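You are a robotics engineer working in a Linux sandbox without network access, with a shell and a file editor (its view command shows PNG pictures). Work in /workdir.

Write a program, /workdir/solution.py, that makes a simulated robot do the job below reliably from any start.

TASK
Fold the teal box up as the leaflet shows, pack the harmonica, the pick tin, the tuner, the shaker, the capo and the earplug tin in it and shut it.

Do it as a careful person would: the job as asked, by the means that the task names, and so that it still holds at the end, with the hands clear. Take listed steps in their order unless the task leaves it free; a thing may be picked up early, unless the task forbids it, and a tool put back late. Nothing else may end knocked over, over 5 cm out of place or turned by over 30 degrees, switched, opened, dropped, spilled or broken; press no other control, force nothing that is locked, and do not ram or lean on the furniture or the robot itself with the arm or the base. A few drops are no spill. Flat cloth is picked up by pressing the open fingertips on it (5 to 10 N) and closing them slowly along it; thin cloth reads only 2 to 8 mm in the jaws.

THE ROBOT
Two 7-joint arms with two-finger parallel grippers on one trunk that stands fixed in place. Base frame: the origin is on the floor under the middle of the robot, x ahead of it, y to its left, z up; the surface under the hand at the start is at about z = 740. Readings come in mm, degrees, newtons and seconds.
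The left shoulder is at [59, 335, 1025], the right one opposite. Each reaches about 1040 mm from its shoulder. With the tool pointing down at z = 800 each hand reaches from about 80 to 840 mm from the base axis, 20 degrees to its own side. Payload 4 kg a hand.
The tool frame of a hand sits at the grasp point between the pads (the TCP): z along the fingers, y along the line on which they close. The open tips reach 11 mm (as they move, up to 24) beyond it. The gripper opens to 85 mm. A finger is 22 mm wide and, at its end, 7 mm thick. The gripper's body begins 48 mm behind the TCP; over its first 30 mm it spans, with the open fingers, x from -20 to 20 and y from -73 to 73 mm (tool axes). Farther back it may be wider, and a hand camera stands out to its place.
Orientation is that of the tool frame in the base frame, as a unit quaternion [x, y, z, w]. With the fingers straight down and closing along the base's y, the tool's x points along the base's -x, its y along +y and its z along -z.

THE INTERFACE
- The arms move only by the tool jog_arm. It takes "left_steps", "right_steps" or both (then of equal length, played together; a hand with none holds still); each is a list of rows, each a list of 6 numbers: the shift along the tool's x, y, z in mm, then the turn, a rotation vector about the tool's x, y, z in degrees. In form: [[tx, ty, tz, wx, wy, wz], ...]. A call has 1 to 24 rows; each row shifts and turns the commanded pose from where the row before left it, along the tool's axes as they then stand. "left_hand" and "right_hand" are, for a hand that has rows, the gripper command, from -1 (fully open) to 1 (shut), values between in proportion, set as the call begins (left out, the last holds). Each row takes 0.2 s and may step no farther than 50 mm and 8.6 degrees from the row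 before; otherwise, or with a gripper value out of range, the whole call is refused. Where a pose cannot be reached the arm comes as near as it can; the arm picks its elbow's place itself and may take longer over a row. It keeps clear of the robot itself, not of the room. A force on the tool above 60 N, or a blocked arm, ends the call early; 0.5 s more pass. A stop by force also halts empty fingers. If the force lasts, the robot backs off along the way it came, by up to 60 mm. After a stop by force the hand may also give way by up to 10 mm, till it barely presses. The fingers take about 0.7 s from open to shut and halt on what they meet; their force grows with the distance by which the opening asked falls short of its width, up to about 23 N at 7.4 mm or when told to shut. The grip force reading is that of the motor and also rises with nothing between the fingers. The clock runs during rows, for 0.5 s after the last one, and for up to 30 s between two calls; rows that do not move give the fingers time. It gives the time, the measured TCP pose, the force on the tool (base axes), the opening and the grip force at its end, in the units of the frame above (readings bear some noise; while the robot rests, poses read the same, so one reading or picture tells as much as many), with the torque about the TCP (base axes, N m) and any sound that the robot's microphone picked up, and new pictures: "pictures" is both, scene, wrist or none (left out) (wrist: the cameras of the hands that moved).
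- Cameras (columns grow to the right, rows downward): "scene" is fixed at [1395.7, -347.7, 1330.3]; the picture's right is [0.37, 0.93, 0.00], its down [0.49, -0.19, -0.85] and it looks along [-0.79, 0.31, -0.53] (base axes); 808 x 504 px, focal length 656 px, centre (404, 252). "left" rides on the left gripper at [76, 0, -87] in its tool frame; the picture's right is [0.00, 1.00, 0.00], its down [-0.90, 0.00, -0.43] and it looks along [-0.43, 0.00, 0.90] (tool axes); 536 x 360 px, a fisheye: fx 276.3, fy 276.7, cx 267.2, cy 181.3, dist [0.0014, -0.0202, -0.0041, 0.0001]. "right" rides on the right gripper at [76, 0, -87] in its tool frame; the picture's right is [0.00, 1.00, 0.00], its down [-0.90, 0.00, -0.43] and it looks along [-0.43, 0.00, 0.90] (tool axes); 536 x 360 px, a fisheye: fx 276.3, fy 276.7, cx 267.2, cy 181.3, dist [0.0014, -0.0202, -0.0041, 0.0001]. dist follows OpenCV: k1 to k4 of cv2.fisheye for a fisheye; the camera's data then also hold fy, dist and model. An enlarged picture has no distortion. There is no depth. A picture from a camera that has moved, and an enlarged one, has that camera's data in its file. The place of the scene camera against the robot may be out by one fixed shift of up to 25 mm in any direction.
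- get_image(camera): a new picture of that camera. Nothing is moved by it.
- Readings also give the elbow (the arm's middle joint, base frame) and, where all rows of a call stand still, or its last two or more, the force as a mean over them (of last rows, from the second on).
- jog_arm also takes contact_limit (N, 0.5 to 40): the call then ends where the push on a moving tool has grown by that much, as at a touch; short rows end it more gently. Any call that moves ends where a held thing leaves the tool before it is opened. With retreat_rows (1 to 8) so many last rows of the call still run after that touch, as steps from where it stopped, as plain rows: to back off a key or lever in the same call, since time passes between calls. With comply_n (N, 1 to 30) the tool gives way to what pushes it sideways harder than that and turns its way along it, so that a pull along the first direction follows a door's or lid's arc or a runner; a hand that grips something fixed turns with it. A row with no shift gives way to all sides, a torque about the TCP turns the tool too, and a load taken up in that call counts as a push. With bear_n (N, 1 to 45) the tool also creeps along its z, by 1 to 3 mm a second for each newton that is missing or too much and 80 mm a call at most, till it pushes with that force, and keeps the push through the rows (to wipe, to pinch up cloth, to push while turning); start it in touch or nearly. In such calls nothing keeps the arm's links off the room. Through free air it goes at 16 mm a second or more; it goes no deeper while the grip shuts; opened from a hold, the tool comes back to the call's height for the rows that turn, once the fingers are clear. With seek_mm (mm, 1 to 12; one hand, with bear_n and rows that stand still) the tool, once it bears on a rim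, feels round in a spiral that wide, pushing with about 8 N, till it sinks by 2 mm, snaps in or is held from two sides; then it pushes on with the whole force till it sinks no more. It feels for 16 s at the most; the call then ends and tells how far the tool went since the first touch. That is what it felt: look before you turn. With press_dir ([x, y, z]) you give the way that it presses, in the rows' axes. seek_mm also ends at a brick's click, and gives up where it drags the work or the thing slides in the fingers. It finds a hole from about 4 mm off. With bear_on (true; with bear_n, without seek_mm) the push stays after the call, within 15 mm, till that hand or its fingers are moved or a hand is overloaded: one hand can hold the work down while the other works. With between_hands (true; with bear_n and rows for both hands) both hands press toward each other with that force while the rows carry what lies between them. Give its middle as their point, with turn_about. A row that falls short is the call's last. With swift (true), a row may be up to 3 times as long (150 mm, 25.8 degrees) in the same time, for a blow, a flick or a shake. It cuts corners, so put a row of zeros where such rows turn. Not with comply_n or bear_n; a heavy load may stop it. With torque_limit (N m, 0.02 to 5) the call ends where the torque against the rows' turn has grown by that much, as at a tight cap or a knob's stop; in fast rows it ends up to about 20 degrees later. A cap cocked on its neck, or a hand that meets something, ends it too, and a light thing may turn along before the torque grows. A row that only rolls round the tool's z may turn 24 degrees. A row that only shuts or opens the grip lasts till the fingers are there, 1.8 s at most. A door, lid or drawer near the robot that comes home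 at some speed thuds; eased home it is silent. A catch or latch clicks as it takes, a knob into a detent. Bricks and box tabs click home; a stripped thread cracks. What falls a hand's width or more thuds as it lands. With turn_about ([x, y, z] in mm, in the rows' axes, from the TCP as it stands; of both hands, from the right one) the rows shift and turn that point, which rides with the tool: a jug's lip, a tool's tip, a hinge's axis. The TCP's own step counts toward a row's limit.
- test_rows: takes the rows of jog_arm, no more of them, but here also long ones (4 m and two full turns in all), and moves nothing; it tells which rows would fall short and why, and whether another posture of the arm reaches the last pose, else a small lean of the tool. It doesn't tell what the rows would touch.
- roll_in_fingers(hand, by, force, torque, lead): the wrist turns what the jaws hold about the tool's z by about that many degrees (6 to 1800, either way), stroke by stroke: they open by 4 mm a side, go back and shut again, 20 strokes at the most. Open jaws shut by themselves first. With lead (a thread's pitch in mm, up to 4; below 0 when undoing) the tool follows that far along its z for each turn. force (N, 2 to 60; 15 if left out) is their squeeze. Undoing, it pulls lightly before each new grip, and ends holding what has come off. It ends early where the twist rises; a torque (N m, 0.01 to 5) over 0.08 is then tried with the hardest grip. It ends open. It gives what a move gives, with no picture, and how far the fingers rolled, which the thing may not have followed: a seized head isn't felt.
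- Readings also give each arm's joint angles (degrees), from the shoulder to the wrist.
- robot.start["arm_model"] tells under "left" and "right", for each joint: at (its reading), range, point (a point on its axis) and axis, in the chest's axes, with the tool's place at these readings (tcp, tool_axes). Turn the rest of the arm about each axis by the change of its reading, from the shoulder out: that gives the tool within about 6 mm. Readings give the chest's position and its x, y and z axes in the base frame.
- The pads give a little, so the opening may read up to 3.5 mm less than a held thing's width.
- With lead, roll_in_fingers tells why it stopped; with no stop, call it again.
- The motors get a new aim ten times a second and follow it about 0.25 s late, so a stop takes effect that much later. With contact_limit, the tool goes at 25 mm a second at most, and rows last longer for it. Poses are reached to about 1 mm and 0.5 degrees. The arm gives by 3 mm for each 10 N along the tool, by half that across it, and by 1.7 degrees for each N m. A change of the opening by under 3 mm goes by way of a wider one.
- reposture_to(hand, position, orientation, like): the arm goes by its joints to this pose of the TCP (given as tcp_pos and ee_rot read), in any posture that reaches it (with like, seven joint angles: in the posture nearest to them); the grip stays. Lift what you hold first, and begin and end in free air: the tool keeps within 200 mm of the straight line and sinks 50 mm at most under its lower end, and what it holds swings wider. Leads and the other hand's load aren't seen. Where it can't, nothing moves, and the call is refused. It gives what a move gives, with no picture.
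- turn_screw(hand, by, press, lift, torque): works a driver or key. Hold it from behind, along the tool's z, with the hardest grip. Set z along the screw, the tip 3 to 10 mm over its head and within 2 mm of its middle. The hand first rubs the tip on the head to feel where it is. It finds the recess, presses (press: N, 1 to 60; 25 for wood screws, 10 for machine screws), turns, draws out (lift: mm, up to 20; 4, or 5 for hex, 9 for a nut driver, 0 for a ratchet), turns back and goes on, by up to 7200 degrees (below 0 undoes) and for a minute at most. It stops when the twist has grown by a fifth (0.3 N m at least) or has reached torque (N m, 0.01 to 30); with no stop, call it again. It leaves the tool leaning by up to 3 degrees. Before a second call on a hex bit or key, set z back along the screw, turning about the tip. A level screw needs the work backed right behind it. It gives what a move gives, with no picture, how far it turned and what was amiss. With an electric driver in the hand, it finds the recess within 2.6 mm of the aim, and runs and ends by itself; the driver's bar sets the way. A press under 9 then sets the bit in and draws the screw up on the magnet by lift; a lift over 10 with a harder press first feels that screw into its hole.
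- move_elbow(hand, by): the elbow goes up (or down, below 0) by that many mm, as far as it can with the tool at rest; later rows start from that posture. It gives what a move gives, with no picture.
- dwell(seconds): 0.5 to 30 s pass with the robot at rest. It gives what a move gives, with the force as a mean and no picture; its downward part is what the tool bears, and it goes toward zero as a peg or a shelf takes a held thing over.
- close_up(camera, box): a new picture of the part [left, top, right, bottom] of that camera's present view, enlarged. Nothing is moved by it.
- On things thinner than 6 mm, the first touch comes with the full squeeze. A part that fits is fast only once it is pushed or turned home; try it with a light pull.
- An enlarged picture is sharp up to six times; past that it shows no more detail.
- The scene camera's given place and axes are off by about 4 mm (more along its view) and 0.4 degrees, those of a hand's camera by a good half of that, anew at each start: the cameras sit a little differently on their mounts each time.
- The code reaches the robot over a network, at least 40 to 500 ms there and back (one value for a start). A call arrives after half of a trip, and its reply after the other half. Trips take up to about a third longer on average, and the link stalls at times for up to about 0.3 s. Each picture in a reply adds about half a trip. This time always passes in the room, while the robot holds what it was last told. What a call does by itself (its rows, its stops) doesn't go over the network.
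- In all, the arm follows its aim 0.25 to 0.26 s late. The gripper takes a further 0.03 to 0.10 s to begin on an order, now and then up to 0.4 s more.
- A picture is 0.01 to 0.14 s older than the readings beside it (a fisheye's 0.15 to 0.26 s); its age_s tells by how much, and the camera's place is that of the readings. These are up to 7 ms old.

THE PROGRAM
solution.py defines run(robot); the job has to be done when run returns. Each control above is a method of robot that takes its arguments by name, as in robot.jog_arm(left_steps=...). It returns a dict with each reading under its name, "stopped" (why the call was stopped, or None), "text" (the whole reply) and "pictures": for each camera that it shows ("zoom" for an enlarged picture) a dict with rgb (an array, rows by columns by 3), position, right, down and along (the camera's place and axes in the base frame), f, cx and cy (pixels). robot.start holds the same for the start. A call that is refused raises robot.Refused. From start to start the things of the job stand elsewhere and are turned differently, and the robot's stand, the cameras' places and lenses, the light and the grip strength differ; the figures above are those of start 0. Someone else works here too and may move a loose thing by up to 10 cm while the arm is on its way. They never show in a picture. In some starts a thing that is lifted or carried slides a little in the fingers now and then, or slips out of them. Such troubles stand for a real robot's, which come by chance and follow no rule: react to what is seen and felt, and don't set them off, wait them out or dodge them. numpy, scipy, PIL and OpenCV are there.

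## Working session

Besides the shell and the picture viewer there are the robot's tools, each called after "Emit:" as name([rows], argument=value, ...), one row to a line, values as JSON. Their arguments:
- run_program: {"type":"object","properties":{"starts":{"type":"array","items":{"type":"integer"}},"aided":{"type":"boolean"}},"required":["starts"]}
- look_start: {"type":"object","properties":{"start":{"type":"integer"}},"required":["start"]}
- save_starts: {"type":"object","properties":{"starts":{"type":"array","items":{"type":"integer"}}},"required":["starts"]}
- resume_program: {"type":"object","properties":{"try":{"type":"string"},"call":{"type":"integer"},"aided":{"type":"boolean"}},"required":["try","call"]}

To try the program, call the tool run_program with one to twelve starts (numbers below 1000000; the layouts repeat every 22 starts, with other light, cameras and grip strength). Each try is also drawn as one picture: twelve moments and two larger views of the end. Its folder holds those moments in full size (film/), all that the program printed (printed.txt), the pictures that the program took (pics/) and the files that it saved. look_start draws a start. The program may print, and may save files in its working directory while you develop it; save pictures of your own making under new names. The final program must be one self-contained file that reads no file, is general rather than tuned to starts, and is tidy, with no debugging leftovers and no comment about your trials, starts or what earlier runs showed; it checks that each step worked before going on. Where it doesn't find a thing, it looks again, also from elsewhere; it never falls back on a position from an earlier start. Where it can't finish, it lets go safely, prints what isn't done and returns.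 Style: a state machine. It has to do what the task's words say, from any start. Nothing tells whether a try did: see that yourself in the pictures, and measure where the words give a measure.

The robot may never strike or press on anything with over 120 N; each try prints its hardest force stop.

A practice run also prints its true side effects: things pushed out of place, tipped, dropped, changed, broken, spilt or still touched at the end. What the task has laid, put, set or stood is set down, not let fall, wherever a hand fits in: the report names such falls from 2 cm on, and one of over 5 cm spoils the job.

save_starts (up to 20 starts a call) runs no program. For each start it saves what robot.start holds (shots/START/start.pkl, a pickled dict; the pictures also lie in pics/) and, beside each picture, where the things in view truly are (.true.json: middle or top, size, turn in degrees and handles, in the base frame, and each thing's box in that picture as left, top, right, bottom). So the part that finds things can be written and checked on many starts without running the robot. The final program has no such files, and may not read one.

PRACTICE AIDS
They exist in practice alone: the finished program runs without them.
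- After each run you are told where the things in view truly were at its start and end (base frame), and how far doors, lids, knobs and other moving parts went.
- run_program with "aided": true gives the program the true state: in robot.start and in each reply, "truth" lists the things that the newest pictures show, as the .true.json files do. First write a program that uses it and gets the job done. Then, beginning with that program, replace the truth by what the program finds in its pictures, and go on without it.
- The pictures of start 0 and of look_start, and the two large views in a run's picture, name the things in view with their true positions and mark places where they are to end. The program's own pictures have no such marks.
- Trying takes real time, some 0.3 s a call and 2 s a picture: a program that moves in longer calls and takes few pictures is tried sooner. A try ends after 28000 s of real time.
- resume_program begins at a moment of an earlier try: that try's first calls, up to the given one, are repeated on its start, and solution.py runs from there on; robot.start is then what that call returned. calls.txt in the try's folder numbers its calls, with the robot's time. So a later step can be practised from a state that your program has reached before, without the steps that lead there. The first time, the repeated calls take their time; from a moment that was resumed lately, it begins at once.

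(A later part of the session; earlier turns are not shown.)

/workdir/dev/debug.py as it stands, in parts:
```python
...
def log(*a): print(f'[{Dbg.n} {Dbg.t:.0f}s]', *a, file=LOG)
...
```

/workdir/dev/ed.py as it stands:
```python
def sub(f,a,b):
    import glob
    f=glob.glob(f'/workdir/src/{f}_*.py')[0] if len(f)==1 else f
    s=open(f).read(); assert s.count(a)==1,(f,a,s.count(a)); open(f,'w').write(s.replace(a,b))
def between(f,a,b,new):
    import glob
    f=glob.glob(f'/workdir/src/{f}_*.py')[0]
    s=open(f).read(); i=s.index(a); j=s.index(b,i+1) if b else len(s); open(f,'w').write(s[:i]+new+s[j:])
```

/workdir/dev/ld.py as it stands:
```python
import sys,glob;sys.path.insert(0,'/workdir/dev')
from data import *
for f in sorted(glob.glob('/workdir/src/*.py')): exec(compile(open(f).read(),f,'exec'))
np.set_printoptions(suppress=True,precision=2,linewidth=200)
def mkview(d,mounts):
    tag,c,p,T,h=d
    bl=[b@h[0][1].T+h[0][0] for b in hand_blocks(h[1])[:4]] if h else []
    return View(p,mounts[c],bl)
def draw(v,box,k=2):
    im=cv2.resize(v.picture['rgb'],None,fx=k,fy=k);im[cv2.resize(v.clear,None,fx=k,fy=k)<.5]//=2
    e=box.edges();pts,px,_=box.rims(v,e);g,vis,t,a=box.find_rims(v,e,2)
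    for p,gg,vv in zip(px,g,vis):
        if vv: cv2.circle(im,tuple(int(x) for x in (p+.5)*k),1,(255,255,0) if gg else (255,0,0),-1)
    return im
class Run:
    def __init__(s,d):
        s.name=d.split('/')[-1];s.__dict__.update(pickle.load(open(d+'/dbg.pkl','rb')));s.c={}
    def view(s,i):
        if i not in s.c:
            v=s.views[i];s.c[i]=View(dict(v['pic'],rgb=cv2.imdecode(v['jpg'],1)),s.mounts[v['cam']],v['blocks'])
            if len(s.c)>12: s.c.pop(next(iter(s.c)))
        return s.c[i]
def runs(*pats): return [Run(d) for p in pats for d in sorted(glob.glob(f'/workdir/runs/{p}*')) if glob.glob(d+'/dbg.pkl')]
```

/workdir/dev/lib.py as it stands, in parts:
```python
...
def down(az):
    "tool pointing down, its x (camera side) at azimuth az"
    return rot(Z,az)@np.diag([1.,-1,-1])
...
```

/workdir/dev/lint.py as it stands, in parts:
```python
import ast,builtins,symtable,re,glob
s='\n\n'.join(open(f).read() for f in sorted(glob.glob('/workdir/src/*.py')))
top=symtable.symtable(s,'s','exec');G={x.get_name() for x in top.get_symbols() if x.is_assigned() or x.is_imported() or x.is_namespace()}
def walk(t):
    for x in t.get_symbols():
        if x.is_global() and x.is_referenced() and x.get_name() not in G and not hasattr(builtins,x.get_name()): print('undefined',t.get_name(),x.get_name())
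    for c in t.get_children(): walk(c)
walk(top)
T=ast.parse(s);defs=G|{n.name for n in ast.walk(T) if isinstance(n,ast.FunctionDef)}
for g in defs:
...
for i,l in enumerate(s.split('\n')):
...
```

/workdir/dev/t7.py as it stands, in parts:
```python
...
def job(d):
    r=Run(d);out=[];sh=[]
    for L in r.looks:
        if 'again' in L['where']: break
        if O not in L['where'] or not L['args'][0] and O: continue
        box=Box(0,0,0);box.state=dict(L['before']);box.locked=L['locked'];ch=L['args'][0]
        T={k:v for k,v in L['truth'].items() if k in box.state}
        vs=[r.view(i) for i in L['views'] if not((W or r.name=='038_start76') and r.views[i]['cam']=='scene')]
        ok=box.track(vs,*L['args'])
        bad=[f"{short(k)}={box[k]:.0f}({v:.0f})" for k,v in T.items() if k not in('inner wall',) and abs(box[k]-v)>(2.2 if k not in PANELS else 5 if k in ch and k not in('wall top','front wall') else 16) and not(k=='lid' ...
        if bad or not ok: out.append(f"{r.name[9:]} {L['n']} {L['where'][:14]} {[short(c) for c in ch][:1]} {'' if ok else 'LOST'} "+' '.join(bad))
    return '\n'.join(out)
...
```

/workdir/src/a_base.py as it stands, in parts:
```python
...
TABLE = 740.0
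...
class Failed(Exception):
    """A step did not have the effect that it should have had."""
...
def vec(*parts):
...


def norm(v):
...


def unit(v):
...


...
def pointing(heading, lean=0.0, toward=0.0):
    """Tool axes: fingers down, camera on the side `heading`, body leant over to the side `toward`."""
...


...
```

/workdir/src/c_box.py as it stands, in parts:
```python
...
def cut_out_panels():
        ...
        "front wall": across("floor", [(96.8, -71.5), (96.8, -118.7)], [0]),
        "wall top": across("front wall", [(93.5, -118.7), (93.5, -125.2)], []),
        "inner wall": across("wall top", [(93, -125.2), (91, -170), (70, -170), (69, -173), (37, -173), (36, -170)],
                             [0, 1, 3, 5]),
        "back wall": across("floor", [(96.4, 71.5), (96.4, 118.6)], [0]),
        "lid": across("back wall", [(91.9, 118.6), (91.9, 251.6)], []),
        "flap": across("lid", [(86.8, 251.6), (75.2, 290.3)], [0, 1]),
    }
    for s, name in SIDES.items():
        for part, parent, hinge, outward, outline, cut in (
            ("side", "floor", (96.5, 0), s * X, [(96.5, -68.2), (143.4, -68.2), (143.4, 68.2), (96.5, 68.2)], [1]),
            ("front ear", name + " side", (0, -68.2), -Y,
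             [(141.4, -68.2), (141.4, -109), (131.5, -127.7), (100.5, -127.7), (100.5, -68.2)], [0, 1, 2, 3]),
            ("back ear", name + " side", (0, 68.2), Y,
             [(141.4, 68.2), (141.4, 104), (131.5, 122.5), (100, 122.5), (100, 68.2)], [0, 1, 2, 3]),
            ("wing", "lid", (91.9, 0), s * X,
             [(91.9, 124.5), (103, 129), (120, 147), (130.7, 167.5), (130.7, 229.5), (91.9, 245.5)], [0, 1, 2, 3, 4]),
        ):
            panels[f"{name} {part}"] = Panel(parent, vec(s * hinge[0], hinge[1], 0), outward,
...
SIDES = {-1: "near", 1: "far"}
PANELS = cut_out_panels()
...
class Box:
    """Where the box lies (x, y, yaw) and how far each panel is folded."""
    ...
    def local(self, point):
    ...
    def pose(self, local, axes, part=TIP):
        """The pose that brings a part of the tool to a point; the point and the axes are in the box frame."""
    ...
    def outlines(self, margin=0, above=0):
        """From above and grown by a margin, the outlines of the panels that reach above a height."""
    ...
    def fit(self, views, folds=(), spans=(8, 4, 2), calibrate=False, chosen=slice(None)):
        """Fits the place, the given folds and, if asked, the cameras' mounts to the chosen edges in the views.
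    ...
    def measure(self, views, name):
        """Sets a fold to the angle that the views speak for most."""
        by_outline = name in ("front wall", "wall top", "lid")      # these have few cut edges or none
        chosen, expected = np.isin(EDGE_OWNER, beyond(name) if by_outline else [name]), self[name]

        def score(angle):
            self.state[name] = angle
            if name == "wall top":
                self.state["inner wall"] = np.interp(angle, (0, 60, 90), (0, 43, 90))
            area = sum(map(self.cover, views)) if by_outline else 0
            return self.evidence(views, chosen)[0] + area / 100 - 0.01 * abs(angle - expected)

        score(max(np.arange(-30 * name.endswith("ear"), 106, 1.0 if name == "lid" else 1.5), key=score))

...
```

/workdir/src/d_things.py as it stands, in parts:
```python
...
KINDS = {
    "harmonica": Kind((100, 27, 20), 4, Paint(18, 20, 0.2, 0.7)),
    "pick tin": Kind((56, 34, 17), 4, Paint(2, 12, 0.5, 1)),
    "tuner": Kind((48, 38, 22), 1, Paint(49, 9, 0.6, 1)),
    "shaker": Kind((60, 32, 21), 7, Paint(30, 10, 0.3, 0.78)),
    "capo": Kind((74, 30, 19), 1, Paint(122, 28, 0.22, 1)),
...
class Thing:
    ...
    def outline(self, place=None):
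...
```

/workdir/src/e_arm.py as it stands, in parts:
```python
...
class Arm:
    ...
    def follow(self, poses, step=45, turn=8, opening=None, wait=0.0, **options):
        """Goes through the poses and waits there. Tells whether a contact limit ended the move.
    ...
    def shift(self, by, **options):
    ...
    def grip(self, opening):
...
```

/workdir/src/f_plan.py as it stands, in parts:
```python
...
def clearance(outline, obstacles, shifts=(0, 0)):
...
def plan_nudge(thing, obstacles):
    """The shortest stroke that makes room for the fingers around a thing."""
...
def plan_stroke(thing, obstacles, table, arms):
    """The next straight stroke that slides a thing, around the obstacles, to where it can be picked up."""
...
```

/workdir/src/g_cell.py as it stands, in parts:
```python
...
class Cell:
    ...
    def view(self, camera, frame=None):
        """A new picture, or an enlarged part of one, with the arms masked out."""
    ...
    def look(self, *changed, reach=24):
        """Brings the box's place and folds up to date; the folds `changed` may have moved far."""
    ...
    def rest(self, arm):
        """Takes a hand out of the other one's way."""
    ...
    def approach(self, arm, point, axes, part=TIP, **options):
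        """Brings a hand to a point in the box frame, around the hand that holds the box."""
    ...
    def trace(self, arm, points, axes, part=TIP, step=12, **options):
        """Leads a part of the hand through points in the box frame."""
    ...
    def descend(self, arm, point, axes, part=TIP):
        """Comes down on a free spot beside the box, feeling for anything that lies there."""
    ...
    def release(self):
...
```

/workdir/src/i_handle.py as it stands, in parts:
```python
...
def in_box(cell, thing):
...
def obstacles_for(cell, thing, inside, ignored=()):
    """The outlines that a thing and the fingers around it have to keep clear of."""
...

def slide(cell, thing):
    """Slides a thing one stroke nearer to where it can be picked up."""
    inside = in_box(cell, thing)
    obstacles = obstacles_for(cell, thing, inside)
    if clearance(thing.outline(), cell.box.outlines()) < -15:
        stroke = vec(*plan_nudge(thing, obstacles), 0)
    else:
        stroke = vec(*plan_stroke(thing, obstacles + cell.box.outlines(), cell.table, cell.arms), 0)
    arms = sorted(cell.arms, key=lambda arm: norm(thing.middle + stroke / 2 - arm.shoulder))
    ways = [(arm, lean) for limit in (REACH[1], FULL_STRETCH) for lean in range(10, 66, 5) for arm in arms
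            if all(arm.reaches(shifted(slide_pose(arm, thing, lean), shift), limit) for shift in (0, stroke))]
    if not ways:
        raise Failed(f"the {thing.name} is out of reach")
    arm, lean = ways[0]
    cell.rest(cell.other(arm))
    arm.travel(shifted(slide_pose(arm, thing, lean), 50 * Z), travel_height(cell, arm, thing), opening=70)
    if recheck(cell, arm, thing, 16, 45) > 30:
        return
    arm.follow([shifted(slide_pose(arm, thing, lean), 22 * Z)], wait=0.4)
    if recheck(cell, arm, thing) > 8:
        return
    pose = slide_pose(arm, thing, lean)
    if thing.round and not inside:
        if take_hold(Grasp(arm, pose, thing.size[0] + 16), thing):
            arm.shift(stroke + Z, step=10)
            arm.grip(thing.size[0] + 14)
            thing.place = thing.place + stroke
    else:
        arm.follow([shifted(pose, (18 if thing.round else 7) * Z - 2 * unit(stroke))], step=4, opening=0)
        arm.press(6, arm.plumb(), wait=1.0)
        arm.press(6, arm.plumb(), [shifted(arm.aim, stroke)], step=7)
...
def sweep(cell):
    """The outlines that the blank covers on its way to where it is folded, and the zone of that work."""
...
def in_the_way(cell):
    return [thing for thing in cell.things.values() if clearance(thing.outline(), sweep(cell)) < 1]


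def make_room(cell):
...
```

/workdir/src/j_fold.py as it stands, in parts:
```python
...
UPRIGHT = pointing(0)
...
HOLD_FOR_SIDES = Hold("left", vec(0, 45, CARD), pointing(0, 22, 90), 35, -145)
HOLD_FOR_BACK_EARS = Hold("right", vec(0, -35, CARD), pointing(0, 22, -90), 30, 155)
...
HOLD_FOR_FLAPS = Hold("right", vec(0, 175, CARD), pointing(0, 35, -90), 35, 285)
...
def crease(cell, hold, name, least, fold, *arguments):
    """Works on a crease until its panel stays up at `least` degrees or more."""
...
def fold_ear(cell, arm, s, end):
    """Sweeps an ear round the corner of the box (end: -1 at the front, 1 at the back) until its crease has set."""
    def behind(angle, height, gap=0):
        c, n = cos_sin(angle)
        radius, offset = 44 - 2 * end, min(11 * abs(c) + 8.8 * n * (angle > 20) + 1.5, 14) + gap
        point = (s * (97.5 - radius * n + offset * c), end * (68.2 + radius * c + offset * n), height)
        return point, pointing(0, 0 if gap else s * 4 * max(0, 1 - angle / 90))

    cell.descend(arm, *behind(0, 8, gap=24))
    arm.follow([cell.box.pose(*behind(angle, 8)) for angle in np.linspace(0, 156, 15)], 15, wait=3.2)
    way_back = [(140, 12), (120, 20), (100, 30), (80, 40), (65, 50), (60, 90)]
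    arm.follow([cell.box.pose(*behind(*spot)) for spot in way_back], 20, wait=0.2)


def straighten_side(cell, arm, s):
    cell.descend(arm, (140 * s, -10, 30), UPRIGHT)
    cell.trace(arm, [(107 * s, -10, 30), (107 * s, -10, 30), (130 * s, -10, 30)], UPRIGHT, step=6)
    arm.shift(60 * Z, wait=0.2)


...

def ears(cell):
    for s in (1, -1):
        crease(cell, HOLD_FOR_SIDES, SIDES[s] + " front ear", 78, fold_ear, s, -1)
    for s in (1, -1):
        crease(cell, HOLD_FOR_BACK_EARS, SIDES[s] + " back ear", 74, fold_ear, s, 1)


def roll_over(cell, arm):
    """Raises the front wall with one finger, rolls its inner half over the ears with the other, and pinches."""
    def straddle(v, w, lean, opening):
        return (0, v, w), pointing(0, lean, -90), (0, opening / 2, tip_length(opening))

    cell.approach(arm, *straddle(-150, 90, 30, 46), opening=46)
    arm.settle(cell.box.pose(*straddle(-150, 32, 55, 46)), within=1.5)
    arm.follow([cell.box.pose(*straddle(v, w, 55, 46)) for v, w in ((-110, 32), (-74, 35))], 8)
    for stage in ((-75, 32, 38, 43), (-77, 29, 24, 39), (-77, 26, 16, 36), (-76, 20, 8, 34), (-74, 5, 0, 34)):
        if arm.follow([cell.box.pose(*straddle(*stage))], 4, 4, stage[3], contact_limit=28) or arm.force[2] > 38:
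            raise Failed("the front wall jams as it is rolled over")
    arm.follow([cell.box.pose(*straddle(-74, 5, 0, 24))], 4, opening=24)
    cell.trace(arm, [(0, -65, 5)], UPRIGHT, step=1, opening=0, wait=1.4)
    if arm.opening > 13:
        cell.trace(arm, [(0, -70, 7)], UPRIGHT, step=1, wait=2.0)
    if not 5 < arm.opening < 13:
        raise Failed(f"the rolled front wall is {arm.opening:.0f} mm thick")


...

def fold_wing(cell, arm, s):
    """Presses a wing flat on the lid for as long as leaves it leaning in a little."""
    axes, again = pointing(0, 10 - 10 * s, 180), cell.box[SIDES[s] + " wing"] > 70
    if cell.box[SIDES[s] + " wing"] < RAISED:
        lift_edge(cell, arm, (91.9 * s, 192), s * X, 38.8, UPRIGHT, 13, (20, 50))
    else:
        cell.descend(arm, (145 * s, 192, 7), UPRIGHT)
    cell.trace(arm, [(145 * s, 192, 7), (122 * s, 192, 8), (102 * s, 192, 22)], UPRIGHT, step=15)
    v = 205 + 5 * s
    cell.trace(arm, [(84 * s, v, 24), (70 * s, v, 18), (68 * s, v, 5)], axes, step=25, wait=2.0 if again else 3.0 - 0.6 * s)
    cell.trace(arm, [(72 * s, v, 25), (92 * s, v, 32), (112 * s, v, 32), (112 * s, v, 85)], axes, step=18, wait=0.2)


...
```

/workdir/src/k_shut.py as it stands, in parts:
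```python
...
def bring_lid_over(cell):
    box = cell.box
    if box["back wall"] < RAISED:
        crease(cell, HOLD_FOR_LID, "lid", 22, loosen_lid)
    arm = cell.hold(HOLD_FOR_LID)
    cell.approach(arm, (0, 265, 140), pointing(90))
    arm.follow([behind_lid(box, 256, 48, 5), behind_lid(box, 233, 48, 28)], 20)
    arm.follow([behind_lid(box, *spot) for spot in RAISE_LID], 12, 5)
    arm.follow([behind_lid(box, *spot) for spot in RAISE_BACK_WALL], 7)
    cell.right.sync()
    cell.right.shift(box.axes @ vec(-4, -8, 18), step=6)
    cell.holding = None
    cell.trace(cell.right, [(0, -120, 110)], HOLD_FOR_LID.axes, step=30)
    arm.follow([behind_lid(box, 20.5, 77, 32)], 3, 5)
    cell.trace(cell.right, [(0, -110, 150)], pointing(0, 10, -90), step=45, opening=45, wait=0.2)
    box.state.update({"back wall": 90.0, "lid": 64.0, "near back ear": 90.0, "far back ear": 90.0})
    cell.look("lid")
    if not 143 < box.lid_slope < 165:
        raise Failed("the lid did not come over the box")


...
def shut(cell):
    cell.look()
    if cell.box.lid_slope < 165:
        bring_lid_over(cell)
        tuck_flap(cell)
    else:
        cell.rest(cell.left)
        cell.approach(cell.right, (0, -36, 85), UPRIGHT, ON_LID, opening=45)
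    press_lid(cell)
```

View /workdir/pics/m.png

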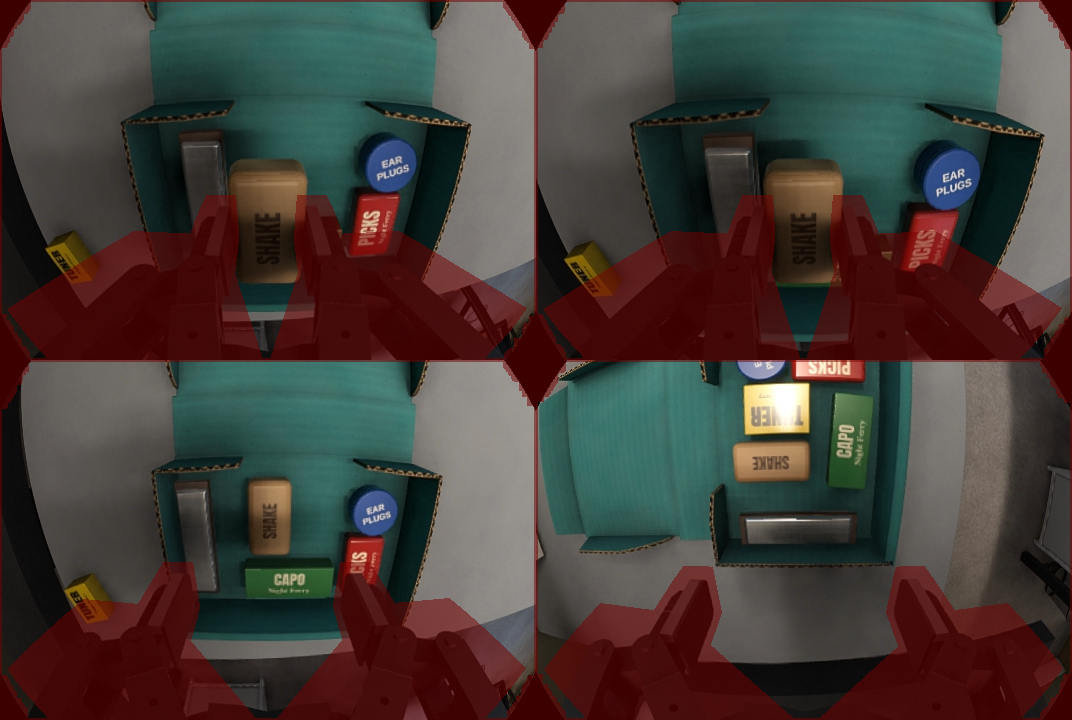

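```bash
cd /workdir/dev && python - <<'EOF'
from ed import *
# slide takes the stroke
between('i','''def slide(cell, thing):''','''    arms = sorted(cell.arms, key=lambda arm: norm(thing.middle + stroke''','''def next_stroke(cell, thing):
    """The stroke that brings a thing nearer to where it can be picked up."""
    obstacles = obstacles_for(cell, thing, in_box(cell, thing))
    if clearance(thing.outline(), cell.box.outlines()) < -15:
        return vec(*plan_nudge(thing, obstacles), 0)
    return vec(*plan_stroke(thing, obstacles + cell.box.outlines(), cell.table, cell.arms), 0)


def slide(cell, thing, stroke):
    """Slides a thing by one stroke, unless it turns out to lie elsewhere."""
''')
sub('i','''    if thing.round and not inside:''','''    if thing.round and not in_box(cell, thing):''')
sub('i','''            slide(cell, thing)
''','''            slide(cell, thing, next_stroke(cell, thing))
''')
sub('i','''    return [thing for thing in cell.things.values() if clearance(thing.outline(), sweep(cell)) < 1]''',
'''    return [thing for name, thing in cell.things.items()
            if name not in cell.packed and clearance(thing.outline(), sweep(cell)) < 1]''')
between('i','''    cell.rest(cell.left)
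    cell.approach(cell.right, (-60, 0, 120)''',None,'''    check_packing(cell)


def overhang(cell, thing):
    """How far, and which way, a packed thing reaches to where the lid's wings and flap come down."""
    corners = cell.box.local(np.insert(thing.outline(), 2, TABLE, axis=1))
    return cell.box.axes @ ((corners.min(0) + (86, 56, 1)).clip(max=0) + (corners.max(0) - (85, 68, 1)).clip(0))


def check_packing(cell):
    """Sees that all the things lie in the box, and slides any that would be in the lid's way."""
    for _ in range(6):
        cell.rest(cell.left)
        cell.approach(cell.right, (-60, 0, 120), pointing(0), opening=85)
        views = [cell.view("right")]
        cell.packed = {name for name, thing in cell.things.items()
                       if (thing.fit(views, 8, 9).seen or thing.fit(views, 32, 45).seen) and in_box(cell, thing)}
        if len(cell.packed) < len(KINDS):
            raise Failed("not to be seen in the box: " + ", ".join(KINDS.keys() - cell.packed))
        thing = max(cell.things.values(), key=lambda thing: norm(overhang(cell, thing)))
        excess = overhang(cell, thing)
        if not excess.any():
            return
        slide(cell, thing, -excess - 6 * unit(excess))
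    cell.packed.remove(thing.name)
    raise Failed(f"the {thing.name} lies in the lid's way")
''')
# ears
between('j','''    cell.descend(arm, *behind(0, 8, gap=24))''','''    way_back = [(140, 12)''','''    def swing(spots, step, **options):
        return arm.follow([cell.box.pose(*behind(*spot)) for spot in spots], step, **options)

    cell.descend(arm, *behind(0, 8, gap=24))
    # The finger rises as the ear crosses the floor's crease, in which the ear's corner would catch.
    if swing([(angle, np.interp(angle, (40, 85), (8, 12))) for angle in range(0, 111, 11)], 15, contact_limit=9):
        arm.shift(9 * Z, step=4)
        if swing([(110, 20)], 15, contact_limit=9):
            raise Failed("an ear catches on its way round")
    swing([(122, 10), (134, 8), (145, 8), (156, 8)], 15, wait=3.0)
''')
between('j','''    way_back = [(140, 12)''','''

def straighten_side''','''    swing([(140, 12), (120, 20), (100, 30), (80, 40), (65, 50), (60, 90)], 20, wait=0.2)
''')
between('j','''def ears(cell):''','''

def roll_over''','''def fold_ears(cell, end):
    hold, part, least = (HOLD_FOR_BACK_EARS, " back ear", 74) if end > 0 else (HOLD_FOR_SIDES, " front ear", 76)
    for s in (1, -1):
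        crease(cell, hold, SIDES[s] + part, least, fold_ear, s, end)


def ears(cell):
    for _ in range(2):
        fold_ears(cell, -1)
        fold_ears(cell, 1)
        cell.look(*(name for name in PANELS if name.endswith("ear")))
''')
sub('j','''    for s, name in SIDES.items():
        crease(cell, HOLD_FOR_BACK_EARS, name + " back ear", 74, fold_ear, s, 1)
    crease(cell, HOLD_FOR_FLAPS, "near wing"''','''    draw_back(cell)
    fold_ears(cell, 1)
    crease(cell, HOLD_FOR_FLAPS, "near wing"''')
sub('j','''def fold_wing(cell, arm, s):''','''def draw_back(cell):
    """Takes the box by its front wall and draws it back to its place, if it has strayed from there."""
    arm, wall = cell.right, vec(0, -68, 30)
    for _ in range(3):
        if (abs(cell.place - cell.box.place) < (30, 26, 12)).all():
            return
        cell.release()
        make_room(cell)
        cell.rest(cell.left)
        cell.approach(arm, wall + 40 * Z, UPRIGHT, opening=30)
        if not cell.trace(arm, [wall], UPRIGHT, contact_limit=8):
            arm.grip(0)
            arm.follow([Box(*cell.place).pose(wall, UPRIGHT)], 6, 1.5)
            arm.grip(30)
        arm.shift(90 * Z, step=20, wait=0.2)
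        cell.look(reach=120)
    raise Failed("the box does not follow the hand")


def fold_wing(cell, arm, s):''')
sub('k','''    if cell.box.lid_slope < 165:
        bring''','''    if cell.box.lid_slope < 60:
        draw_back(cell)
    if cell.box.lid_slope < 165:
        bring''')
sub('k','143 < box.lid_slope < 165','143 < box.lid_slope < 170')
s=open('t7.py').read().replace("        if 'again' in L['where']: break\n","        if 'again' in L['where'] and r.name<'041': break\n")
s=s.replace("and not(k=='lid' and 60<v<70 and box[k]<33)","and not(k=='lid' and (60<v<70 and box[k]<33 or v>90 and box[k]>84))")
open('t7.py','w').write(s)
EOF
cd ..; python dev/lint.py; cd dev; time python t7.py 041 042 > /tmp/a.txt; cp ../src/c_box.py /tmp/c_box.py; python - <<'EOF'
from ed import *
sub('c','''area = sum(map(self.cover, views)) if by_outline else 0''','''area = sum(map(self.cover, views))''')
EOF
time python t7.py 041 042 > /tmp/b.txt; wc -l /tmp/a.txt /tmp/b.txt; diff /tmp/a.txt /tmp/b.txt | grep '^[<>]' | cut -c1-110 | head -70
```

```text
Still running in the background as job /tmp/bash_jobs.1000/25fc0530971e (pid 7721).
real	6m42.733s
user	12m31.287s
sys	0m3.265s
```

```bash
cat /tmp/bash_jobs.1000/25fc0530971e/stdout | head -60
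```

```text
  65 /tmp/a.txt
  57 /tmp/b.txt
 122 total
< 112 291 clear_again/lo ['fw']  wt=55(34)
> 112 291 clear_again/lo ['fw']  wt=55(34) ffe=51(89)
< 113 526 look_again/tra ['bw']  f=3(50) nW=101(92)
< 113 581 look_again/tra ['bw']  f=4(49) nW=101(92)
< 118 629 look_again/tra ['bw']  nW=97(92)
< 120 320 clear_again/lo ['bw']  f=80(0)
> 113 581 look_again/tra ['bw']  nW=100(92)
< 120 543 look_again/tra ['bw']  f=91(0) nW=99(92)
< 120 627 look_again/tra ['bw']  f=91(0) nW=99(92)
> 122 590 look_again/tra ['bw']  f=88(61) l=0(45) nW=106(89) fW=104(94) fbe=43(88)
< 122 646 look_again/tra ['bw']  fW=99(93) fbe=46(89) y=-28(-20)
> 122 646 look_again/tra ['bw']  f=88(62) l=0(45) nW=97(88) fW=104(93) fbe=37(89) y=-29(-20)
< 122 700 look_again/tra ['bw']  fW=98(93) bw=44(50) fbe=31(89) y=-52(-42)
> 122 700 look_again/tra ['bw']  f=74(65) l=0(46) nW=100(87) fW=110(93) bw=82(50) fbe=39(89) y=-53(-42)
< 122 724 look_again/tra ['bw']  fW=99(93) bw=43(49) nbe=78(88) fbe=34(89) y=-51(-41)
> 122 724 look_again/tra ['bw']  fW=99(93) nbe=78(88) fbe=34(89) y=-51(-41)
< 126 323 clear_again/lo ['bw']  f=92(0)
< 126 349 clear_again/lo ['bw']  f=92(0)
< 126 375 clear_again/lo ['bw']  f=92(0)
< 126 622 look_again/tra ['bw']  f=93(0)
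> 126 622 look_again/tra ['bw']  y=-80(-78)
< 126 682 look_again/tra ['bw']  f=100(0) fW=102(96)
```

```bash
cd /workdir/dev && cp /tmp/c_box.py ../src/c_box.py && python - <<'EOF'
from ed import *
sub('c','''        by_outline = name in ("front wall", "wall top", "lid")      # these have few cut edges or none
''','''        by_outline = not name.endswith(("side", "ear", "back wall"))
''')
EOF
cd ..; grep "LOOK pack" runs/042_start122/log.txt | tail -1 | cut -c1-30; grep "STATE shut" runs/042_start122/log.txt | head -1; cat > dev/x1.py <<'EOF'
def prep(cell):
    check_packing(cell)
EOF
python dev/build.py resume=runs/042_start122:shut exp=dev/x1.py maxfail=1; cat dev/build.py | head -30
```

```text
[513 772s] LOOK pack/look/trac
[524 788s] STATE shut [500.  15.   0.]
"""python dev/build.py [final] [override] [stop=STATE] [maxfail=N] [exp=FILE] [probe=f1,f2] [resume=RUNDIR:STATE[:k] | resume=RUNDIR:CALL] [at=CALL]"""
import sys,glob,pickle,base64
A=dict((a.split('=')+[1])[:2] for a in sys.argv[1:])
s='\n\n'.join(open(f).read() for f in sorted(glob.glob('/workdir/src/*.py')))
if 'final' not in A:
    res=None
    if 'resume' in A:
        d,st,*k=A['resume'].split(':')
        sn=[x for x in pickle.load(open(f'/workdir/runs/{d}/dbg.pkl','rb'))['snaps'] if (x[1]==st and len(x)==3) or str(x[0])==st][int(k[0]) if k else 0][:3]
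        if 'at' in A: sn=(int(A['at']),)+sn[1:]
        print('resume at call',sn[0],sn[1]);res=base64.b64encode(pickle.dumps(sn))
    s+=f"\nOVERRIDE={'override' in A};PROBE={A.get('probe')!r};STOP={A.get('stop')!r};MAXFAIL={A.get('maxfail',99)};RESUME={res!r}\n"+open('/workdir/dev/debug.py').read()
    if 'exp' in A: s+=open(A['exp']).read()
compile(s,'s','exec');open('/workdir/solution.py','w').write(s);print(len(s.split('\n')),'lines')Traceback (most recent call last):
  File "/workdir/dev/build.py", line 9, in <module>
    sn=[x for x in pickle.load(open(f'/workdir/runs/{d}/dbg.pkl','rb'))['snaps'] if (x[1]==st and len(x)==3) or str(x[0])==st][int(k[0]) if k else 0][:3]
                               ~~~~^^^^^^^^^^^^^^^^^^^^^^^^^^^^^^^^^^^
FileNotFoundError: [Errno 2] No such file or directory: '/workdir/runs/runs/042_start122/dbg.pkl'
```

```bash
cd /workdir; python dev/build.py resume=042_start122:shut exp=dev/x1.py maxfail=1
```

```text
resume at call 524 shut
1978 lines
```

Emit:
resume_program(try="042_start122", call=524, aided=true)

```text
start 122: the program ran to its end; ended at 894 s after 66 calls; force stops 0; side effects: none; picture: runs/043_start122/film.png
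truly, at the start (base frame, mm): teal box middle [637.0, 42.0, 741.0], turned -15.0 degrees; harmonica middle [390.0, 99.0, 750.0], turned -14.0 degrees; teal box inside top [638.0, 43.0, 743.0], turned -15.0 degrees; pick tin middle [342.0, 205.0, 748.0], turned -10.0 degrees; tuner middle [362.0, 2.0, 751.0], turned -19.0 degrees; shaker middle [961.0, -7.0, 750.0], turned 65.0 degrees; capo middle [909.0, 290.0, 749.0], turned -81.0 degrees; earplug tin middle [852.0, 55.0, 749.0], turned 93.0 degrees; leaflet middle [627.0, 495.0, 873.0], turned 0.0 degrees; teal box left lid wing middle [581.0, 252.0, 741.0], turned to 0.0 degrees (shut 90.0, open 0.0); teal box lid flap middle [709.0, 303.0, 741.0], turned to 0.0 degrees (shut 90.0, open 0.0); teal box lid middle [686.0, 220.0, 741.0], turned to -0.0 degrees (shut 90.0, open 0.0); teal box left back ear middle [547.0, 165.0, 741.0], turned to 0.0 degrees (shut 90.0, open 0.0); teal box back wall middle [662.0, 133.0, 741.0], turned to -0.0 degrees (shut 90.0, open 0.0); teal box left front ear middle [496.0, -21.0, 741.0], turned to -0.0 degrees (shut 90.0, open 0.0); teal box right lid wing middle [793.0, 194.0, 741.0], turned to 0.0 degrees (shut 90.0, open 0.0)
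truly, at the end (base frame, mm): teal box middle [511.0, 17.0, 741.0], turned -4.0 degrees; teal box wall top middle [507.0, -51.0, 789.0], turned to 89.5 degrees (shut 90.0, open 0.0); teal box front wall middle [507.0, -55.0, 765.0], turned to 89.4 degrees (shut 90.0, open 0.0); teal box lid flap middle [507.0, -43.0, 769.0], turned to 86.9 degrees (shut 90.0, open 0.0); teal box inner wall middle [507.0, -48.0, 765.0], turned to 89.6 degrees (shut 90.0, open 0.0); teal box back wall middle [516.0, 90.0, 765.0], turned to 87.3 degrees (shut 90.0, open 0.0); teal box right front ear middle [574.0, -56.0, 765.0], turned to 89.6 degrees (shut 90.0, open 0.0); teal box right back ear middle [586.0, 81.0, 765.0], turned to 89.4 degrees (shut 90.0, open 0.0); teal box lid middle [512.0, 24.0, 788.0], turned to 92.7 degrees (shut 90.0, open 0.0); teal box right lid wing middle [602.0, 15.0, 771.0], turned to 93.6 degrees (shut 90.0, open 0.0); teal box left side middle [415.0, 23.0, 765.0], turned to 89.2 degrees (shut 90.0, open 0.0); teal box right side middle [608.0, 11.0, 765.0], turned to 89.3 degrees (shut 90.0, open 0.0); leaflet middle [627.0, 495.0, 873.0], turned 0.0 degrees
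truly, parts that move: teal box left lid wing turns from 90 (shut) to 0 (open) degrees: 0 at the start, 0 to 159.8 on the way, 90.5 at the end; teal box lid flap turns from 90 (shut) to 0 (open) degrees: 0 at the start, 0 to 108.8 on the way, 86.9 at the end; teal box lid turns from 90 (shut) to 0 (open) degrees: -0 at the start, -0.7 to 92.7 on the way, 92.7 at the end; teal box left back ear turns from 90 (shut) to 0 (open) degrees: 0 at the start, -8.4 to 158 on the way, 89.4 at the end; teal box back wall turns from 90 (shut) to 0 (open) degrees: -0 at the start, -0.2 to 90.5 on the way, 87.3 at the end; teal box left front ear turns from 90 (shut) to 0 (open) degrees: -0 at the start, -8.4 to 154.7 on the way, 89.6 at the end; teal box right lid wing turns from 90 (shut) to 0 (open) degrees: 0 at the start, 0 to 170.1 on the way, 93.6 at the end; teal box left side turns from 90 (shut) to 0 (open) degrees: 0 at the start, 0 to 138.5 on the way, 89.2 at the end
END done
```

```bash
cd /workdir; grep "fit.*harmonica" runs/043_start122/log.txt | cut -c1-140; cat > dev/x2.py <<'EOF'
_db = draw_back
def draw_back(cell):
    if not hasattr(cell, 'injected'):
        cell.injected = True
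        if int(abs(cell.robot.start['left_tcp_pos'][0] * 10)) % 4 == 0:
            log('INJECT'); print('INJECT'); p = cell.place; cell.place = p + (5, 45, 4); _db(cell); cell.place = p
    _db(cell)
EOF
python dev/build.py exp=dev/x2.py maxfail=4
```

```text
[527 790s]  fit prep/check_packing v1 harmonica [431.4  37.6  87.1] 0.67 err [0.4 0.6] 0 z [743.0, 763.0] tilt 0
[530 796s]  fit prep/check_packing/slide/recheck v2 harmonica [431.4  38.1  85.9] 0.65 err [0.4 1.1] -1 z [743.0, 763.0] tilt 0
[532 797s]  fit prep/check_packing/slide/recheck v3 harmonica [430.9  37.6  87.1] 0.59 err [-0.1  0.6] 0 z [743.0, 763.0] tilt 0
[539 809s]  fit prep/check_packing v4 harmonica [443.   36.2  85.9] 0.74 err [-0.   0.2] -0 z [743.0, 763.0] tilt 0
1983 lines
```

Emit:
run_program(starts=[132,134,135,137,140,142,143,144,146,148,149,151], aided=true)

```text
start 132: the program ran to its end; ended at 950 s after 622 calls; force stops 0; side effects: none; picture: runs/044_start132/film.png
truly, at the start (base frame, mm): teal box middle [623.0, -70.0, 741.0], turned -5.0 degrees; harmonica middle [408.0, -158.0, 750.0], turned 44.0 degrees; teal box inside top [623.0, -68.0, 743.0], turned -5.0 degrees; pick tin middle [445.0, -14.0, 748.0], turned 128.0 degrees; tuner middle [352.0, -28.0, 751.0], turned -176.0 degrees; shaker middle [1011.0, 89.0, 750.0], turned 177.0 degrees; capo middle [837.0, -44.0, 749.0], turned -37.0 degrees; earplug tin middle [849.0, 80.0, 749.0], turned 67.0 degrees; teal box left front ear middle [495.0, -156.0, 741.0], turned to -0.0 degrees (shut 90.0, open 0.0); leaflet middle [626.0, 379.0, 873.0], turned 1.0 degrees; teal box inner wall middle [610.0, -218.0, 741.0], turned to -0.0 degrees (shut 90.0, open 0.0); teal box left lid wing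 middle [531.0, 127.0, 741.0], turned to 0.0 degrees (shut 90.0, open 0.0); teal box wall top middle [612.0, -192.0, 741.0], turned to -0.0 degrees (shut 90.0, open 0.0); teal box front wall middle [615.0, -165.0, 741.0], turned to -0.0 degrees (shut 90.0, open 0.0); teal box lid flap middle [647.0, 200.0, 741.0], turned to 0.0 degrees (shut 90.0, open 0.0); teal box left side middle [504.0, -59.0, 741.0], turned to 0.0 degrees (shut 90.0, open 0.0)
truly, at the end (base frame, mm): teal box middle [531.0, -96.0, 741.0], turned -2.0 degrees; teal box wall top middle [529.0, -164.0, 789.0], turned to 86.5 degrees (shut 90.0, open 0.0); teal box front wall middle [529.0, -167.0, 765.0], turned to 89.4 degrees (shut 90.0, open 0.0); teal box lid flap middle [529.0, -156.0, 769.0], turned to 86.9 degrees (shut 90.0, open 0.0); teal box inner wall middle [529.0, -160.0, 766.0], turned to 92.6 degrees (shut 90.0, open 0.0); teal box right front ear middle [597.0, -166.0, 765.0], turned to 89.6 degrees (shut 90.0, open 0.0); teal box back wall middle [533.0, -23.0, 765.0], turned to 87.3 degrees (shut 90.0, open 0.0); teal box right back ear middle [603.0, -29.0, 765.0], turned to 89.4 degrees (shut 90.0, open 0.0); teal box lid middle [531.0, -88.0, 788.0], turned to 92.7 degrees (shut 90.0, open 0.0); teal box right lid wing middle [622.0, -94.0, 771.0], turned to 95.1 degrees (shut 90.0, open 0.0); teal box right side middle [628.0, -98.0, 765.0], turned to 89.2 degrees (shut 90.0, open 0.0); teal box left side middle [434.0, -93.0, 765.0], turned to 89.2 degrees (shut 90.0, open 0.0); leaflet middle [626.0, 379.0, 873.0], turned 1.0 degrees
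truly, parts that move: teal box left front ear turns from 90 (shut) to 0 (open) degrees: -0 at the start, -20.3 to 156.2 on the way, 90.8 at the end; teal box inner wall turns from 90 (shut) to 0 (open) degrees: -0 at the start, -0.5 to 108.8 on the way, 92.6 at the end; teal box left lid wing turns from 90 (shut) to 0 (open) degrees: 0 at the start, 0 to 161 on the way, 90.9 at the end; teal box wall top turns from 90 (shut) to 0 (open) degrees: -0 at the start, -0.1 to 92.1 on the way, 86.5 at the end; teal box front wall turns from 90 (shut) to 0 (open) degrees: -0 at the start, -0.1 to 90.5 on the way, 89.4 at the end; teal box lid flap turns from 90 (shut) to 0 (open) degrees: 0 at the start, 0 to 104.1 on the way, 86.9 at the end; teal box left side turns from 90 (shut) to 0 (open) degrees: 0 at the start, 0 to 143.4 on the way, 89.2 at the end; teal box lid turns from 90 (shut) to 0 (open) degrees: -0 at the start, -0.6 to 92.7 on the way, 92.7 at the end
INJECT
Trying to pack the things: the left hand fell short of its aim.
END done

start 134: the program ran to its end; ended at 870 s after 567 calls; force stops 0; side effects: none; picture: runs/044_start134/film.png
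truly, at the start (base frame, mm): teal box middle [647.0, -48.0, 741.0], turned 13.0 degrees; harmonica middle [370.0, -72.0, 750.0], turned 153.0 degrees; teal box inside top [646.0, -46.0, 743.0], turned 13.0 degrees; pick tin middle [390.0, 33.0, 748.0], turned -89.0 degrees; tuner middle [268.0, -107.0, 751.0], turned 82.0 degrees; shaker middle [958.0, 99.0, 750.0], turned 122.0 degrees; capo middle [852.0, 22.0, 749.0], turned -86.0 degrees; earplug tin middle [877.0, -103.0, 749.0], turned 148.0 degrees; teal box left front ear middle [552.0, -170.0, 741.0], turned to -0.0 degrees (shut 90.0, open 0.0); teal box lid flap middle [584.0, 216.0, 741.0], turned to 0.0 degrees (shut 90.0, open 0.0); teal box left lid wing middle [496.0, 110.0, 741.0], turned to 0.0 degrees (shut 90.0, open 0.0); teal box left side middle [530.0, -75.0, 741.0], turned to 0.0 degrees (shut 90.0, open 0.0); leaflet middle [667.0, 391.0, 873.0], turned -2.0 degrees; teal box lid middle [604.0, 133.0, 741.0], turned to -0.0 degrees (shut 90.0, open 0.0); teal box inner wall middle [681.0, -192.0, 741.0], turned to 0.0 degrees (shut 90.0, open 0.0); teal box wall top middle [675.0, -166.0, 741.0], turned to -0.0 degrees (shut 90.0, open 0.0)
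truly, at the end (base frame, mm): teal box middle [545.0, -88.0, 741.0], turned 3.0 degrees; teal box wall top middle [549.0, -157.0, 789.0], turned to 89.7 degrees (shut 90.0, open 0.0); teal box front wall middle [549.0, -160.0, 765.0], turned to 89.4 degrees (shut 90.0, open 0.0); teal box inner wall middle [548.0, -153.0, 765.0], turned to 89.5 degrees (shut 90.0, open 0.0); teal box lid flap middle [548.0, -149.0, 768.0], turned to 86.6 degrees (shut 90.0, open 0.0); teal box back wall middle [542.0, -16.0, 765.0], turned to 87.3 degrees (shut 90.0, open 0.0); teal box right front ear middle [616.0, -154.0, 765.0], turned to 89.6 degrees (shut 90.0, open 0.0); teal box lid middle [545.0, -81.0, 788.0], turned to 93.0 degrees (shut 90.0, open 0.0); teal box right lid wing middle [636.0, -80.0, 770.0], turned to 94.0 degrees (shut 90.0, open 0.0); teal box right side middle [642.0, -84.0, 765.0], turned to 89.3 degrees (shut 90.0, open 0.0); teal box left side middle [449.0, -93.0, 765.0], turned to 89.3 degrees (shut 90.0, open 0.0); leaflet middle [667.0, 391.0, 873.0], turned -2.0 degrees
truly, parts that move: teal box left front ear turns from 90 (shut) to 0 (open) degrees: -0 at the start, -12.7 to 155.7 on the way, 89.6 at the end; teal box lid flap turns from 90 (shut) to 0 (open) degrees: 0 at the start, 0 to 106.5 on the way, 86.6 at the end; teal box left lid wing turns from 90 (shut) to 0 (open) degrees: 0 at the start, 0 to 160.1 on the way, 90.4 at the end; teal box left side turns from 90 (shut) to 0 (open) degrees: 0 at the start, 0 to 140.6 on the way, 89.3 at the end; teal box lid turns from 90 (shut) to 0 (open) degrees: -0 at the start, -0.7 to 93 on the way, 93 at the end; teal box inner wall turns from 90 (shut) to 0 (open) degrees: 0 at the start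, 0 to 108.5 on the way, 89.5 at the end; teal box wall top turns from 90 (shut) to 0 (open) degrees: -0 at the start, -0 to 90.3 on the way, 89.7 at the end; teal box left back ear turns from 90 (shut) to 0 (open) degrees: 0 at the start, -12.7 to 155.5 on the way, 89.4 at the end
END done

start 135: the program ran to its end; ended at 919 s after 585 calls; force stops 0; side effects: none; picture: runs/044_start135/film.png
truly, at the start (base frame, mm): teal box middle [594.0, -55.0, 741.0], turned -14.0 degrees; harmonica middle [343.0, -80.0, 750.0], turned 135.0 degrees; teal box inside top [595.0, -53.0, 743.0], turned -14.0 degrees; pick tin middle [391.0, 25.0, 748.0], turned -138.0 degrees; tuner middle [378.0, 120.0, 751.0], turned 79.0 degrees; shaker middle [864.0, 106.0, 750.0], turned 10.0 degrees; capo middle [838.0, 27.0, 749.0], turned -81.0 degrees; earplug tin middle [806.0, -180.0, 749.0], turned -169.0 degrees; teal box inner wall middle [559.0, -199.0, 741.0], turned to -0.0 degrees (shut 90.0, open 0.0); teal box wall top middle [566.0, -174.0, 741.0], turned to -0.0 degrees (shut 90.0, open 0.0); teal box front wall middle [572.0, -147.0, 741.0], turned to -0.0 degrees (shut 90.0, open 0.0); teal box left front ear middle [455.0, -121.0, 741.0], turned to -0.0 degrees (shut 90.0, open 0.0); teal box left lid wing middle [532.0, 154.0, 741.0], turned to 0.0 degrees (shut 90.0, open 0.0); leaflet middle [576.0, 389.0, 873.0], turned -1.0 degrees; teal box left back ear middle [500.0, 65.0, 741.0], turned to 0.0 degrees (shut 90.0, open 0.0); teal box left side middle [478.0, -27.0, 741.0], turned to 0.0 degrees (shut 90.0, open 0.0)
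truly, at the end (base frame, mm): teal box middle [535.0, -80.0, 741.0], turned -3.0 degrees; teal box wall top middle [532.0, -149.0, 789.0], turned to 89.7 degrees (shut 90.0, open 0.0); teal box front wall middle [531.0, -152.0, 765.0], turned to 89.4 degrees (shut 90.0, open 0.0); teal box back wall middle [539.0, -8.0, 765.0], turned to 87.3 degrees (shut 90.0, open 0.0); teal box inner wall middle [532.0, -145.0, 765.0], turned to 89.4 degrees (shut 90.0, open 0.0); teal box lid flap middle [532.0, -141.0, 768.0], turned to 86.4 degrees (shut 90.0, open 0.0); teal box left front ear middle [464.0, -145.0, 765.0], turned to 89.6 degrees (shut 90.0, open 0.0); teal box lid middle [536.0, -73.0, 788.0], turned to 93.2 degrees (shut 90.0, open 0.0); teal box right lid wing middle [626.0, -81.0, 770.0], turned to 93.8 degrees (shut 90.0, open 0.0); teal box left lid wing middle [444.0, -71.0, 770.0], turned to 90.7 degrees (shut 90.0, open 0.0); teal box right side middle [632.0, -85.0, 765.0], turned to 89.3 degrees (shut 90.0, open 0.0); teal box left side middle [438.0, -75.0, 765.0], turned to 89.3 degrees (shut 90.0, open 0.0); leaflet middle [576.0, 389.0, 873.0], turned -1.0 degrees
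truly, parts that move: teal box inner wall turns from 90 (shut) to 0 (open) degrees: -0 at the start, -0.5 to 109.9 on the way, 89.4 at the end; teal box wall top turns from 90 (shut) to 0 (open) degrees: -0 at the start, -0.1 to 90.2 on the way, 89.7 at the end; teal box front wall turns from 90 (shut) to 0 (open) degrees: -0 at the start, -0.2 to 90.5 on the way, 89.4 at the end; teal box left front ear turns from 90 (shut) to 0 (open) degrees: -0 at the start, -20.1 to 156.8 on the way, 89.6 at the end; teal box left lid wing turns from 90 (shut) to 0 (open) degrees: 0 at the start, 0 to 159.9 on the way, 90.7 at the end; teal box left back ear turns from 90 (shut) to 0 (open) degrees: 0 at the start, -20.1 to 156.2 on the way, 89.4 at the end; teal box left side turns from 90 (shut) to 0 (open) degrees: 0 at the start, 0 to 143.3 on the way, 89.3 at the end; teal box lid turns from 90 (shut) to 0 (open) degrees: -0 at the start, -0.6 to 93.2 on the way, 93.2 at the end
Trying to move things out of the way: the right hand stopped in row 11 (right hand): the held thing left the tool; the commanded pose is now the measured one.
END done

start 137: the program ran to its end; ended at 942 s after 544 calls; force stops 0; side effects: none; picture: runs/044_start137/film.png
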